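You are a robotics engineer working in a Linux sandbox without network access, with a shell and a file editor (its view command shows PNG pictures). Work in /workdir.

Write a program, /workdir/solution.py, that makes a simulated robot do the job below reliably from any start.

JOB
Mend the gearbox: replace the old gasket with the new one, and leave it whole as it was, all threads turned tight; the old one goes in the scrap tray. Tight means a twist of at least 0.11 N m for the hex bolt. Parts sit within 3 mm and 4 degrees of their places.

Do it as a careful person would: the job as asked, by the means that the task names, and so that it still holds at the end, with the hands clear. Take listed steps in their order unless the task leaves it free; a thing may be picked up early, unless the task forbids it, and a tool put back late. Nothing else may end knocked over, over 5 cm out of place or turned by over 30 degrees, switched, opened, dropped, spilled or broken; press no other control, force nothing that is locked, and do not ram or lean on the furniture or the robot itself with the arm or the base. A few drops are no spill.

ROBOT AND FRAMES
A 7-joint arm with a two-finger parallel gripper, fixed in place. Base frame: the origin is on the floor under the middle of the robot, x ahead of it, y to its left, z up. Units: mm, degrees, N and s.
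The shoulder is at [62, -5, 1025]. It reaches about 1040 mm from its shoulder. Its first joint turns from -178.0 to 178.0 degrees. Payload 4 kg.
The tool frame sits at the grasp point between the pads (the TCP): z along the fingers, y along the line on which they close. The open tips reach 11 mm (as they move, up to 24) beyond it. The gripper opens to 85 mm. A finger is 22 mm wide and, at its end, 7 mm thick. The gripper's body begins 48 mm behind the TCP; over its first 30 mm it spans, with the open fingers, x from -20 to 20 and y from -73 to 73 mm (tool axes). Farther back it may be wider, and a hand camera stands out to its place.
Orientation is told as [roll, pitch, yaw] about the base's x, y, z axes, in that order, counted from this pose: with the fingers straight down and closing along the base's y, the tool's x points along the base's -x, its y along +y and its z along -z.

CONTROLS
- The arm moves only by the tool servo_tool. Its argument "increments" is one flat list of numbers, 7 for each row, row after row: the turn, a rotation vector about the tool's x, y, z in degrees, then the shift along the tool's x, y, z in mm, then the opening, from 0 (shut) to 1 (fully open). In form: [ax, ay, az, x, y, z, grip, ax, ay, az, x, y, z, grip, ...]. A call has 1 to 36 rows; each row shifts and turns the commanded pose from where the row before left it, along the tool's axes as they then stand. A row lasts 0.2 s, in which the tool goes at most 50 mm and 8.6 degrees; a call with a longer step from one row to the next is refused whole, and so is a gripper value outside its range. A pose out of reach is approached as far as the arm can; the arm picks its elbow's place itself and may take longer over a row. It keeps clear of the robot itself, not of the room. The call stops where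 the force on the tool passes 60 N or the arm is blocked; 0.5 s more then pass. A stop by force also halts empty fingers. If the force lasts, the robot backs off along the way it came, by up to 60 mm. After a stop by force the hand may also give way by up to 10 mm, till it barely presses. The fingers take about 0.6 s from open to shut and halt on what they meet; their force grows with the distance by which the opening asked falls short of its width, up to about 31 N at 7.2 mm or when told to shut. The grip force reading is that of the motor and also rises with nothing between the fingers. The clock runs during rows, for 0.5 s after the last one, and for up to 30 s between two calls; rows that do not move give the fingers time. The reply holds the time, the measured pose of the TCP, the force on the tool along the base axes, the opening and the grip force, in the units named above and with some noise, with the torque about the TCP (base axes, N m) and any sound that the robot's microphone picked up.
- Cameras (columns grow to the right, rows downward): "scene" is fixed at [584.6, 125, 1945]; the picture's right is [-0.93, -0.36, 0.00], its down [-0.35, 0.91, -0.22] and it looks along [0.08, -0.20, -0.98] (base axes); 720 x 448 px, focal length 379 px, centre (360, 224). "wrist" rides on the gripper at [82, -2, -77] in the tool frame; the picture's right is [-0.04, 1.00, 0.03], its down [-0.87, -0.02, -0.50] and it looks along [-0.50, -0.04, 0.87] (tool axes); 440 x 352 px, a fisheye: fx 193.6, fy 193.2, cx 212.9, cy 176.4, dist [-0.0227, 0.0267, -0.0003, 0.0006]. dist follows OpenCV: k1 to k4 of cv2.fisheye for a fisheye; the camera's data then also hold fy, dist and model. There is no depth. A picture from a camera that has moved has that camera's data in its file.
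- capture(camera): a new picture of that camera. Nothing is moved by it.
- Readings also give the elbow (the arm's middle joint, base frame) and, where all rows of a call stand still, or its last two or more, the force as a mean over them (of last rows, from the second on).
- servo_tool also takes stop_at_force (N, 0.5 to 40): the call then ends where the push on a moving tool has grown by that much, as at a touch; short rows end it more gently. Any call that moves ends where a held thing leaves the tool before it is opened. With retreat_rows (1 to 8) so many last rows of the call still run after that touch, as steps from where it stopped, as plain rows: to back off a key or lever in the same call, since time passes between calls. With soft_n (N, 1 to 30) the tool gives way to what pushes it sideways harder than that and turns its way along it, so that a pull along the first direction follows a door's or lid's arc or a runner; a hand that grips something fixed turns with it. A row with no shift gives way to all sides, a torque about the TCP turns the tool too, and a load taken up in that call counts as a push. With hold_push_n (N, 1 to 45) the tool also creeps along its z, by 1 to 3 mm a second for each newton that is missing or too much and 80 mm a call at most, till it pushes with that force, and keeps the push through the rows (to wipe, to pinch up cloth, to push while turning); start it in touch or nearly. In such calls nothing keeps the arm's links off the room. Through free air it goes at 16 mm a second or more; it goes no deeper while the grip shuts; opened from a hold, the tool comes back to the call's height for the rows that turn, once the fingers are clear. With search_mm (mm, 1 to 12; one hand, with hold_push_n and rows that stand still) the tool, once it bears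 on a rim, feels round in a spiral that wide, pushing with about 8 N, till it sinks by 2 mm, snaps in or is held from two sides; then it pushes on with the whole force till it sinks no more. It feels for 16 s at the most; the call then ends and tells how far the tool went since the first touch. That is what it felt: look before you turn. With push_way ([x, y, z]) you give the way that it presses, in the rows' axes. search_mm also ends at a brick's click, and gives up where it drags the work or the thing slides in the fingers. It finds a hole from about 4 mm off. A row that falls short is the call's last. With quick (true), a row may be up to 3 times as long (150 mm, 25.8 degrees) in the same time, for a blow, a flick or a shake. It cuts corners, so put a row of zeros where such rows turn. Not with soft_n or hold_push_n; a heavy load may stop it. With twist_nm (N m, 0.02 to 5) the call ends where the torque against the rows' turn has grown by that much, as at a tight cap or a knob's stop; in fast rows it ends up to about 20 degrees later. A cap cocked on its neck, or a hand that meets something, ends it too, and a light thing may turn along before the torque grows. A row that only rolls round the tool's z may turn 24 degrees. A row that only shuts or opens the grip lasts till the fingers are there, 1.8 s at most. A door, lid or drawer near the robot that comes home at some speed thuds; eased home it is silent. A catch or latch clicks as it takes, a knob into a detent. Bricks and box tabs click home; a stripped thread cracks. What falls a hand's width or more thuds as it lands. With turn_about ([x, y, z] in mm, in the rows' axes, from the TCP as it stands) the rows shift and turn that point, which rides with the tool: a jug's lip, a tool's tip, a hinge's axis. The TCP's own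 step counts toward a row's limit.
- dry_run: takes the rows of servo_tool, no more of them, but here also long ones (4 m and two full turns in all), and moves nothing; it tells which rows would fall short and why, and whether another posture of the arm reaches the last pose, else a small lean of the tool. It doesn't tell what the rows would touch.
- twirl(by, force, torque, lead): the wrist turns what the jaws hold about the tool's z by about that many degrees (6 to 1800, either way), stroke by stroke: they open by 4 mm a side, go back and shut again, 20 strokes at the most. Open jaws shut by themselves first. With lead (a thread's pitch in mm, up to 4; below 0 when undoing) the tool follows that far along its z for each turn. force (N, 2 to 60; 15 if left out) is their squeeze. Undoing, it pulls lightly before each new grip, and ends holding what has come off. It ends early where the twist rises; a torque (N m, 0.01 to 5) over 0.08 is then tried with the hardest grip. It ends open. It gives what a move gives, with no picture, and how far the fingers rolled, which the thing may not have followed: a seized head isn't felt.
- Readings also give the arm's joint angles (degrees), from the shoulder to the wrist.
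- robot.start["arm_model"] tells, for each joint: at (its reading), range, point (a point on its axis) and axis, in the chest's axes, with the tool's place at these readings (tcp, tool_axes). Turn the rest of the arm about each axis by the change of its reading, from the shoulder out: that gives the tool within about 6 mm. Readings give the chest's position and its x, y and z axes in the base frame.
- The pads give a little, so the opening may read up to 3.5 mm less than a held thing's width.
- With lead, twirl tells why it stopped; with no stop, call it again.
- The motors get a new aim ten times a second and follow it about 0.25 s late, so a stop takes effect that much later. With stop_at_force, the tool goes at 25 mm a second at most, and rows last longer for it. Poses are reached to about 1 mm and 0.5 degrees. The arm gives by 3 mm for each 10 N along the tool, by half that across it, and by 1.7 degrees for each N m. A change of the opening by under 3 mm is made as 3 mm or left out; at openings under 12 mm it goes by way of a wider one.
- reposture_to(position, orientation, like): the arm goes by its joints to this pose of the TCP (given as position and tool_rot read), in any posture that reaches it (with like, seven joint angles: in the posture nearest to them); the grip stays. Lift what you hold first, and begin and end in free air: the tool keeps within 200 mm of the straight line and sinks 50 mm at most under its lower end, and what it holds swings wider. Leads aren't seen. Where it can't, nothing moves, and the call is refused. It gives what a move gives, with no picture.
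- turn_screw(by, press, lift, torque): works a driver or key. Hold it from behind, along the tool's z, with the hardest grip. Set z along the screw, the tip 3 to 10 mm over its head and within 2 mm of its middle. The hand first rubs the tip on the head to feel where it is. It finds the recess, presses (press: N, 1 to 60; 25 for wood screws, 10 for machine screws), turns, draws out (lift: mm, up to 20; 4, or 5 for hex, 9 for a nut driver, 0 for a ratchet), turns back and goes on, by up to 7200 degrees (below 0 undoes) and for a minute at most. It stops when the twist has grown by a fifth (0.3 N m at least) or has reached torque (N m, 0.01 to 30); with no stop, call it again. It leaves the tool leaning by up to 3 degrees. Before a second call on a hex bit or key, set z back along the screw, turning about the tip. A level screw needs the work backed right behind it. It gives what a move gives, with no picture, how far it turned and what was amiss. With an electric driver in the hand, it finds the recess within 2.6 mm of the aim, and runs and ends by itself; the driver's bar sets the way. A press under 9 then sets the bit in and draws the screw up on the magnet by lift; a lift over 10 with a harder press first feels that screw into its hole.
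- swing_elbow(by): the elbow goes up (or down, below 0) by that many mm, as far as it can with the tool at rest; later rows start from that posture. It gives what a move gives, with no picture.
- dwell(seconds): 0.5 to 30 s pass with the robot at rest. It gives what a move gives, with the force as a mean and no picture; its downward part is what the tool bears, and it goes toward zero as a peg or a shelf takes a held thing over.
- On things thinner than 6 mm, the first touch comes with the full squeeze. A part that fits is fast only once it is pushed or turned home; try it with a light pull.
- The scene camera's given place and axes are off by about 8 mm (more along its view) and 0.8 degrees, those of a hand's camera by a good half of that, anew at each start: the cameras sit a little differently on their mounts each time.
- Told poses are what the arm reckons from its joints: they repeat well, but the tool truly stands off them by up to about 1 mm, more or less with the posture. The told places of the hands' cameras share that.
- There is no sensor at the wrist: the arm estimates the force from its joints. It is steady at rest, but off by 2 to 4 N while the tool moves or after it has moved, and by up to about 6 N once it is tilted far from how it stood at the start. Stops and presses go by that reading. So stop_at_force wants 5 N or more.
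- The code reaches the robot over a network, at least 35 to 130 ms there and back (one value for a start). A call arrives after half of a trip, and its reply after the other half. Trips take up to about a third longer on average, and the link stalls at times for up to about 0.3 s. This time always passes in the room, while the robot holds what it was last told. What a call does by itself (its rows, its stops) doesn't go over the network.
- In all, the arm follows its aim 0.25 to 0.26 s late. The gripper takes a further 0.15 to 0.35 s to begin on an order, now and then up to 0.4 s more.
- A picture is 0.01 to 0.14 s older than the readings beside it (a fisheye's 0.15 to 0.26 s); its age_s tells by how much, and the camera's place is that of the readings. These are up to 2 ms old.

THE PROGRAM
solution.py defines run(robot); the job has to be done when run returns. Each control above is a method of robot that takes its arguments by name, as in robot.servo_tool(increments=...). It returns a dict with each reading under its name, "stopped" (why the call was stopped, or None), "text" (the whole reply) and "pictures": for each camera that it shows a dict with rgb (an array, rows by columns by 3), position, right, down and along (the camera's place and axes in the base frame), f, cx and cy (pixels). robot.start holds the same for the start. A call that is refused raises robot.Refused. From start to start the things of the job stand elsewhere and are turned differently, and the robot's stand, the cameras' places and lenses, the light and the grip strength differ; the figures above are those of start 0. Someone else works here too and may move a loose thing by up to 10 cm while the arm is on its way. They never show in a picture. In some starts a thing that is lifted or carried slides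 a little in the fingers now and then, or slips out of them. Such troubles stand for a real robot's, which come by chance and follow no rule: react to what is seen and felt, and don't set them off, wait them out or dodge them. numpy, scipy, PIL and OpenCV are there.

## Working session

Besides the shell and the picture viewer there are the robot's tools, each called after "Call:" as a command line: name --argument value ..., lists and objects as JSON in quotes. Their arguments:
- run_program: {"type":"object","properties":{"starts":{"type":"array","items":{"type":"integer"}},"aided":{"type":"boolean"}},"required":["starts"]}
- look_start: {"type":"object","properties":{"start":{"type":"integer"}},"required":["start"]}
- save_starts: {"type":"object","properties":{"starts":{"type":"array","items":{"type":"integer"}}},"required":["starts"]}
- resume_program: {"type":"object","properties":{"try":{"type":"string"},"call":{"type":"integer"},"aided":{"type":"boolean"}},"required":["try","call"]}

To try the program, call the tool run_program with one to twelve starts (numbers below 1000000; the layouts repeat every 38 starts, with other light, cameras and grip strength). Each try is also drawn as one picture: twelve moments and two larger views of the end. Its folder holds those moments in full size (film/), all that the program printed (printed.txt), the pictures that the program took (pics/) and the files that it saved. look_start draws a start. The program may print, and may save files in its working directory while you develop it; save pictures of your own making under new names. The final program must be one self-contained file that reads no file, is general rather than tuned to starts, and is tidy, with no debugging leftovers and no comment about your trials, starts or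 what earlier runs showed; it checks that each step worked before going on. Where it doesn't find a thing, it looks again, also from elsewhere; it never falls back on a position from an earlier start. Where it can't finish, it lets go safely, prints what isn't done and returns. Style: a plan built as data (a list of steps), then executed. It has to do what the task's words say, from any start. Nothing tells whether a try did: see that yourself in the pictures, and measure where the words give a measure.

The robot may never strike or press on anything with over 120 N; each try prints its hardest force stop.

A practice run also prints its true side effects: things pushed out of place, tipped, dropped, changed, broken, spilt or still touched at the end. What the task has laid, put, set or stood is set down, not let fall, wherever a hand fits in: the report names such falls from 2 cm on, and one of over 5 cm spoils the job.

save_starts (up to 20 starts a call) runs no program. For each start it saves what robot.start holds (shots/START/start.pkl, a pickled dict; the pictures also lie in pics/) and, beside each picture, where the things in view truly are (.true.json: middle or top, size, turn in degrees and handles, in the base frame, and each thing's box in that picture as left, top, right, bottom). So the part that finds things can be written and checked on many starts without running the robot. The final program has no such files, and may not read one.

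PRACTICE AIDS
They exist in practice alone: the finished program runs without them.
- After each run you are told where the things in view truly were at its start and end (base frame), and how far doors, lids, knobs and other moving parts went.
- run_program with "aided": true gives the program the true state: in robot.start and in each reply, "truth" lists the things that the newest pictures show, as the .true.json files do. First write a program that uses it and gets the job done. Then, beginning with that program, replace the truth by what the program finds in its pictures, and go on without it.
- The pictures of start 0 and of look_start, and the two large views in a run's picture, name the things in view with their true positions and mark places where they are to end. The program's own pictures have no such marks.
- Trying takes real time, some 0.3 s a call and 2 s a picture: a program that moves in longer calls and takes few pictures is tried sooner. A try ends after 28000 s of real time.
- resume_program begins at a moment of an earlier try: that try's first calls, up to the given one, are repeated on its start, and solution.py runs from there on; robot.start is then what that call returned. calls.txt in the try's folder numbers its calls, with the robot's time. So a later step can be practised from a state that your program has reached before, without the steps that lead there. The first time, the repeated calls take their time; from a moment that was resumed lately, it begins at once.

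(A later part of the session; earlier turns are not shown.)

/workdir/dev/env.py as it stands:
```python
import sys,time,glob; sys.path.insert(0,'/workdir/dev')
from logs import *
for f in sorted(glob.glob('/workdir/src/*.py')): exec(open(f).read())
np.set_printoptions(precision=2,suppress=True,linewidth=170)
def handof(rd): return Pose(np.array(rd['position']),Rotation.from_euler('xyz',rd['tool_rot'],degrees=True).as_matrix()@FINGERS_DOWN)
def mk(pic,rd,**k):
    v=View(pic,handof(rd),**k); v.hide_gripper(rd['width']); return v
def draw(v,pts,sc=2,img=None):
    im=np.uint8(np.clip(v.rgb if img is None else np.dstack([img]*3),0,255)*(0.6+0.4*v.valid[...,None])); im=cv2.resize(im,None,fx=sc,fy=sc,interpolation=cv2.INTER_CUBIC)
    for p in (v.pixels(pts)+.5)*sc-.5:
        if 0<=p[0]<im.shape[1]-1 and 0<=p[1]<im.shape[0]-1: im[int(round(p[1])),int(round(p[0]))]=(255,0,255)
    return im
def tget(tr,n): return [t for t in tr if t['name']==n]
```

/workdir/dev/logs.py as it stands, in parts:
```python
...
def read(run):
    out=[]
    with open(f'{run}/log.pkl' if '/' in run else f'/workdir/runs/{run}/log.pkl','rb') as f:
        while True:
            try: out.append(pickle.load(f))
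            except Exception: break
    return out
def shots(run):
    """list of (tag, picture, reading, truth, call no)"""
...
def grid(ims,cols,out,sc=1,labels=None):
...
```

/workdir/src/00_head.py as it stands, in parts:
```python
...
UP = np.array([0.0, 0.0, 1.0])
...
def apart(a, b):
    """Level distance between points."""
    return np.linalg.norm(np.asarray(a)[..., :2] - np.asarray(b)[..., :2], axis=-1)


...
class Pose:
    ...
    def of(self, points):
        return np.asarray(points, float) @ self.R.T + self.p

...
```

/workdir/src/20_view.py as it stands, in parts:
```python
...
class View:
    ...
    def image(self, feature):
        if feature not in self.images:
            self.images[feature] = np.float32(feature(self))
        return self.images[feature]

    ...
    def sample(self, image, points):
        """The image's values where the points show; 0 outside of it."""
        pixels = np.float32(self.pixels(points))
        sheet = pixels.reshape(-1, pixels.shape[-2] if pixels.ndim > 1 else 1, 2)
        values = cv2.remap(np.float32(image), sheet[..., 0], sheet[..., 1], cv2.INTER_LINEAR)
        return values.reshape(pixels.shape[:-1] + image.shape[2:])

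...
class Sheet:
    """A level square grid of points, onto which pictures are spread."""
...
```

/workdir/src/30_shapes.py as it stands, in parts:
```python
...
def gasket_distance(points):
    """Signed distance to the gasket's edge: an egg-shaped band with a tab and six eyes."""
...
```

Call:
resume_program --try "049_start53" --call 250 --aided true

```text
start 53: the program ran to its end; ended at 767 s after 26 calls; force stops 0; side effects: none; picture: runs/050_start53/film.png
truly, at the start (base frame, mm): new gasket middle [659.0, 249.0, 816.0], turned 63.0 degrees; side cover middle [639.0, -63.0, 877.0], turned -87.0 degrees; hex bolt middle [676.0, 4.0, 869.0], turned -87.0 degrees; hex bolt middle [590.0, 0.0, 869.0], turned -87.0 degrees; hex bolt middle [676.0, -116.0, 869.0], turned 124.0 degrees; hex bolt middle [600.0, -120.0, 870.0], turned -162.0 degrees; old gasket middle [627.0, -64.0, 855.0], turned -87.0 degrees; scrap top [687.0, -301.0, 804.0], turned -80.0 degrees; bolt block middle [601.0, 102.0, 818.0], turned -108.0 degrees; scrap tray middle [687.0, -301.0, 815.0], turned -80.0 degrees
truly, at the end (base frame, mm): new gasket middle [626.0, -64.0, 855.0], turned -88.0 degrees; side cover middle [639.0, -64.0, 877.0], turned -88.0 degrees; hex bolt middle [676.0, 4.0, 874.0], turned -88.0 degrees; hex bolt middle [590.0, 0.0, 874.0], turned -47.0 degrees; hex bolt middle [676.0, -116.0, 874.0], turned 137.0 degrees; hex bolt middle [600.0, -120.0, 874.0], turned -165.0 degrees; old gasket middle [683.0, -302.0, 805.0], turned -80.0 degrees; scrap top [687.0, -301.0, 804.0], turned -80.0 degrees; bolt block middle [601.0, 102.0, 818.0], turned -108.0 degrees; scrap tray middle [687.0, -301.0, 815.0], turned -80.0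 degrees; gasket rest middle [638.0, 244.0, 807.0], turned -119.0 degrees
truly, parts that move: choke lever turns from 0 (shut) to 45 (open) degrees: -0 at the start, -0 to -0 on the way, -0 at the end; fuel tap turns from 0 (shut) to 60 (open) degrees: 0.1 at the start, 0.1 to 0.1 on the way, 0.1 at the end; throttle lever turns from 0 (shut) to 30 (open) degrees: 0 at the start, 0 to 0 on the way, 0 at the end
915.7 [-2.37, -1.33, -4.52]  ('sid', 638, -64, 887, 3) ('hex', 675, 4, 877, 3) ('hex', 590, -1, 881, 3) ('hex', 676, -117, 878, 3) ('hex', 600, -121, 882, 3)
914.9 [-2.33, -1.24, -4.49]  ('sid', 638, -64, 887, 3) ('hex', 675, 3, 876, 3) ('hex', 590, -2, 880, 3) ('hex', 676, -117, 877, 3) ('hex', 600, -121, 881, 3)
913.5 [0.02, 1.01, -4.62]  ('sid', 639, -64, 885, 3) ('hex', 676, 4, 874, 0) ('hex', 590, -1, 878, 3) ('hex', 675, -117, 876, 3) ('hex', 601, -121, 880, 3)
913.4 [1.1, 1.52, -4.22]  ('sid', 639, -63, 885, 3) ('hex', 676, 4, 874, 0) ('hex', 590, -1, 878, 3) ('hex', 675, -117, 876, 3) ('hex', 600, -120, 880, 3)
913.0 [1.02, 1.35, -3.12]  ('sid', 639, -64, 885, 3) ('hex', 676, 4, 874, 0) ('hex', 590, -1, 878, 3) ('hex', 675, -117, 876, 3) ('hex', 600, -121, 879, 3)
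911.7 [1.72, 0.69, -3.68]  ('sid', 639, -64, 883, 3) ('hex', 676, 4, 874, 0) ('hex', 590, -1, 878, 3) ('hex', 676, -116, 874, 0) ('hex', 601, -121, 877, 3)
911.3 [0.45, 0.53, -2.04]  ('sid', 639, -64, 883, 2) ('hex', 676, 4, 874, 0) ('hex', 590, -1, 877, 2) ('hex', 676, -116, 874, 0) ('hex', 600, -120, 876, 2)
911.1 [1.0, 0.19, -1.88]  ('sid', 639, -64, 883, 2) ('hex', 676, 4, 874, 0) ('hex', 590, -1, 877, 2) ('hex', 676, -116, 874, 0) ('hex', 599, -120, 876, 2)
908.9 [1.67, 0.35, -1.81]  ('sid', 639, -64, 880, 2) ('hex', 676, 4, 874, 0) ('hex', 590, 0, 874, 0) ('hex', 676, -116, 874, 0) ('hex', 600, -120, 874, 0)
908.6 [0.71, 1.13, -1.41]  ('sid', 639, -64, 880, 2) ('hex', 676, 4, 874, 0) ('hex', 590, 0, 874, 0) ('hex', 676, -116, 874, 0) ('hex', 600, -120, 874, 0)
907.6 [1.96, -0.08, -0.9]  ('sid', 639, -64, 879, 2) ('hex', 676, 4, 874, 0) ('hex', 590, 0, 874, 0) ('hex', 676, -116, 874, 0) ('hex', 600, -120, 874, 0)
907.1 [0.71, 0.5, 0.62]  ('sid', 639, -64, 878, 2) ('hex', 676, 4, 874, 0) ('hex', 590, 0, 874, 0) ('hex', 676, -116, 874, 0) ('hex', 600, -120, 874, 0)
907.0 [-2.05, -1.28, -0.59]  ('sid', 639, -64, 877, 0) ('hex', 676, 4, 874, 0) ('hex', 590, 0, 874, 0) ('hex', 676, -116, 874, 0) ('hex', 600, -120, 874, 0)
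```

```bash
cd /workdir && python3 dev/trace.py 049_start44 'cover back' -q | head -12 | cut -c1-120; python3 dev/trace.py 049_start48 'cover back' -q | sed -n 10,20p | cut -c1-120; cat > tmp/t25.py <<'E'
exec(open('/workdir/dev/env.py').read())
ims=[]
for run,ns in (('049_start48',(222,)),('049_start53',(249,)),('049_start44',None),('049_start42',0)):
    S=shots(run)
    if ns is None: ims.append([s for s in S if 'cover back' in s[0]][0][1]['rgb'])
    elif ns==0: ims.append([s for s in S if 'cover back' in s[0]][2][1]['rgb'])
    else: ims+=[s[1]['rgb'] for s in S if s[4] in ns]
grid([i[20:300,60:380] for i in ims],2,'tmp/a.png',2.2)
E
python3 tmp/t25.py
```

```text
## 11 put the cover back @ 186
    fit the cover v1 f3 sh 0.44 moved 0.1 tilt 1.2 err [-0.2  1.2 -0.7] -0.1 ttilt 0
    fit the cover v2 f6 sh 0.85 moved 2.4 tilt 1.5 err [-0.1  1.5  0.2] -0.4 ttilt 0
    fit the cover v2 f6 sh 0.75 moved 1.3 tilt 0.9 err [-0.3  1.2 -0.9] -0.1 ttilt 0
    fit the cover v1 f3 sh 0.46 moved 0.6 tilt 0.9 err [-0.   1.7 -0.9] -0.3 ttilt 0
    fit the cover v2 f6 sh 0.84 moved 2.6 tilt 1.7 err [-0.   1.3 -0. ] -0.4 ttilt 0
    fit the cover v2 f6 sh 0.81 moved 0.8 tilt 1.2 err [-0.3  1.4 -0.5] -0.1 ttilt 0
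    fit the cover v1 f3 sh 0.47 moved 0.5 tilt 1.2 err [ 0.1  1.7 -0.5] -0.1 ttilt 0
    fit the cover v2 f6 sh 0.84 moved 2.3 tilt 1.3 err [0.1 1.8 0.1] -0.5 ttilt 0
    fit the cover v2 f6 sh 0.80 moved 0.9 tilt 1.4 err [-0.3  1.4 -0.5] -0.1 ttilt 0
     trouble Unfinished('the cover is not seen under the hand')
## 11 put the cover back @ 216
    fit the cover v2 f6 sh 0.62 moved 2.7 tilt 2.3 err [-0.7  0.5  1.8] -0.1 ttilt 0
     trouble Unfinished('the cover is not seen under the hand')
## 11 put the cover back @ 202
    fit the cover v1 f3 sh 0.50 moved 1.1 tilt 2.3 err [-1.5  1.2  1.9] 0.5 ttilt 0
    fit the cover v2 f6 sh 0.78 moved 4.0 tilt 3.3 err [-0.9  1.3  2.4] -0.4 ttilt 0
    fit the cover v2 f6 sh 0.60 moved 1.2 tilt 2.9 err [-1.   0.8  3. ] -0.2 ttilt 0
    fit the cover v1 f3 sh 0.51 moved 0.5 tilt 2.9 err [-0.7  0.8  2.9] 0.3 ttilt 0
     lower -0.3
    fit the cover v1 f6 sh 0.72 moved 4.7 tilt 2.1 err [-0.4  0.8 -0.7] -0.2 ttilt 3
    fit the cover v1 f6 sh 0.68 moved 0.5 tilt 0.5 err [ 0.2  1.2 -1.2] 0.0 ttilt 1
    fit the cover v1 f6 sh 0.69 moved 6.2 tilt 0.4 err [ 0.2  1.2 -1.2] 0.0 ttilt 1
```

View /workdir/tmp/a.png

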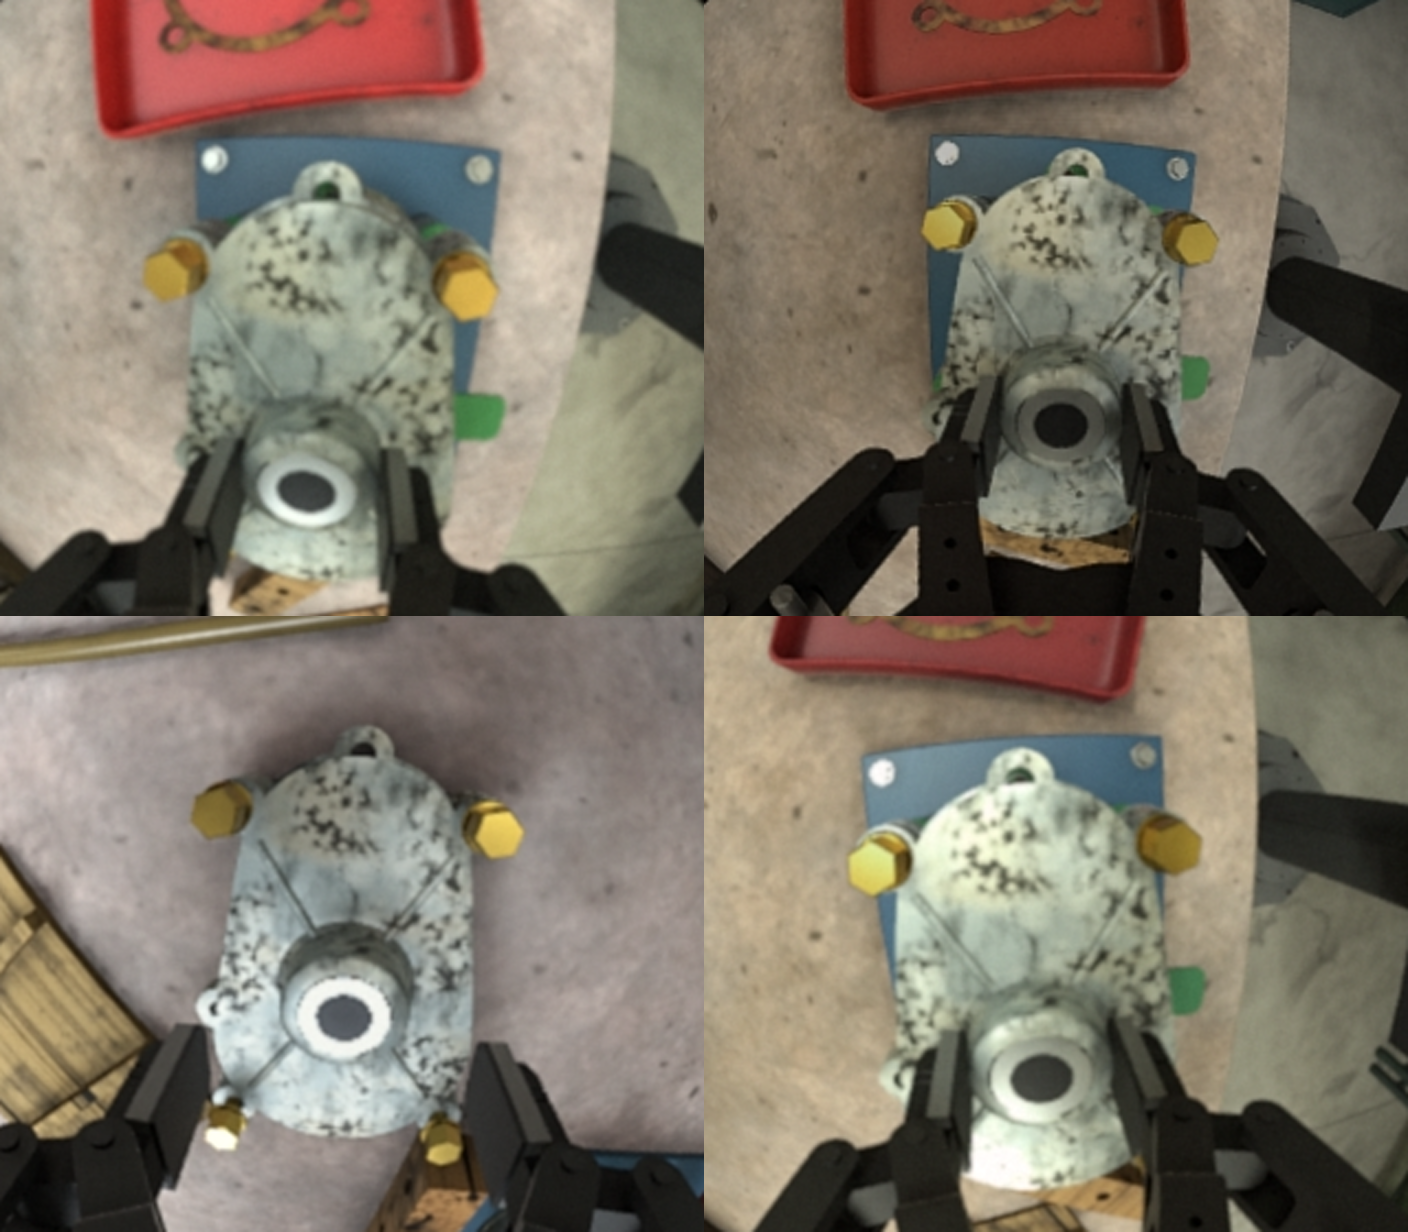

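```bash
cd /workdir && mkdir -p old3 && cp src/*.py old3/ && cat > tmp/t26.py <<'E'
exec(open('/workdir/dev/env.py').read())
Q=lambda p:Pose(np.array(p[0]),np.array(p[1]))
ims=[]
for run in ('049_start48','049_start53','049_start44','049_start42','049_start41','049_start50'):
    st=[kw['state'] for n,kw,r in read(run) if n=='note' and kw['kind']=='step'][-1]; K=dict(mount=np.array(st['mount']),white=np.array(st['white']))
    seat=Q(st['seat']); s=st['size']
    V=[mk(x[1],x[2],**K) for x in shots(run) if 'measure' in x[0]]
    def sheets(z):
        P=Sheet(UP*z,85,0.7).points
        return P,[cv2.GaussianBlur(a,(0,0),1)-cv2.GaussianBlur(a,(0,0),4) for a in (v.sample(v.image(dark),seat.of(P*s)) for v in V)]
    out=[]
    for c in ([50,0],[-52,0],[5,33],[5,-33]):
        sc=[]
        zs=np.arange(14,28,0.25)
        for z in zs:
            P,S=sheets(z); m=apart(P,np.array(c))<(14 if c[1]==0 else 7)
            C=np.corrcoef([a[m] for a in S]); sc.append(C[np.triu_indices(4,1)].mean())
        out.append((zs[np.argmax(sc)],round(max(sc),2)))
    print(run,out)
    if len(ims)<8:
        P=Sheet(UP*out[0][0],85,0.5).points
        for v in V:
            im=np.uint8(np.clip(v.sample(v.rgb,seat.of(P*s)),0,255)); im[np.abs(gasket_distance(P))<0.2]=(255,0,255); ims.append(im)
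grid(ims,4,'tmp/a.png')
E
python3 tmp/t26.py; python3 dev/trace.py 049_start53 'screw bolt 4' -q | head -12 | cut -c1-120; python3 dev/trace.py 049_start41 'undo|cover off' -q | grep -v 'fit\|lower' | tr '\n' ' ' | tr -s ' '
```

```text
049_start48 [(np.float64(22.0), np.float64(0.97)), (np.float64(22.0), np.float64(0.99)), (np.float64(21.75), np.float64(0.98)), (np.float64(22.75), np.float64(0.91))]
049_start53 [(np.float64(21.75), np.float64(0.92)), (np.float64(21.75), np.float64(0.92)), (np.float64(21.75), np.float64(0.88)), (np.float64(22.0), np.float64(0.85))]
049_start44 [(np.float64(21.5), np.float64(0.99)), (np.float64(21.75), np.float64(0.98)), (np.float64(21.5), np.float64(0.99)), (np.float64(22.5), np.float64(0.91))]
049_start42 [(np.float64(21.0), np.float64(0.94)), (np.float64(21.25), np.float64(0.97)), (np.float64(21.0), np.float64(0.94)), (np.float64(21.0), np.float64(0.94))]
049_start41 [(np.float64(21.5), np.float64(0.94)), (np.float64(21.25), np.float64(0.97)), (np.float64(21.25), np.float64(0.95)), (np.float64(22.0), np.float64(0.88))]
049_start50 [(np.float64(21.25), np.float64(0.81)), (np.float64(21.25), np.float64(0.94)), (np.float64(21.25), np.float64(0.87)), (np.float64(21.25), np.float64(0.92))]
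## 15 screw bolt 4 in @ 308
     lower -0.3
    fit bolt 4 v2 f3 sh 0.56 moved 4.5 tilt 0.0 err [223.4  23.5 814.1] 3.5 ttilt 80
    fit bolt 4 v2 f3 sh 0.44 moved 5.5 tilt 0.0 err [223.4  18.1 814.1] 4.5 ttilt 80
    fit bolt 4 v2 f3 sh 0.95 moved 1.9 tilt 0.0 err [-19.5  72.2 814.1] -25.1 ttilt 80
    fit bolt 4 v2 f3 sh 0.49 moved 7.1 tilt 0.0 err [-16.1  74.9 814.1] -19.6 ttilt 80
    fit bolt 4 v2 f3 sh 0.92 moved 2.5 tilt 0.0 err [  8.4 122.6 814.1] 26.2 ttilt 80
    fit bolt 4 v2 f3 sh 0.61 moved 2.0 tilt 0.0 err [  8.6 121.5 814.1] 24.6 ttilt 80
    fit bolt 4 v1 f3 sh 0.52 moved 18.0 tilt 0.0 err [  4.8 133.5 814.1] -22.6 ttilt 80
    fit bolt 4 v2 f3 sh 0.63 moved 2.0 tilt 0.0 err [  6.9 120.7 814.1] 25.1 ttilt 80
    fit bolt 4 v2 f3 sh 0.64 moved 4.0 tilt 0.0 err [  6.9 120.8 814.1] 29.1 ttilt 80
    fit bolt 4 v1 f3 sh 0.53 moved 16.1 tilt 0.0 err [ 16.3 126.9 814.1] 17.6 ttilt 80
## 4 undo bolt 1 @ 28 tug 0.1 ## 5 undo bolt 2 @ 50 tug 0.2 ## 6 undo bolt 3 @ 72 tug 0.1 ## 7 undo bolt 4 @ 94 tug 0.7 ## 8 take the cover off @ 116 tray_sighted 1.0 tug 0.3 tug 0.2 tug 0.1 tug 0.8 trouble HeldFast('the cover does not come away') ## 8 take the cover off @ 171 tray_sighted 1.0 tab_shows -0.1 
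```

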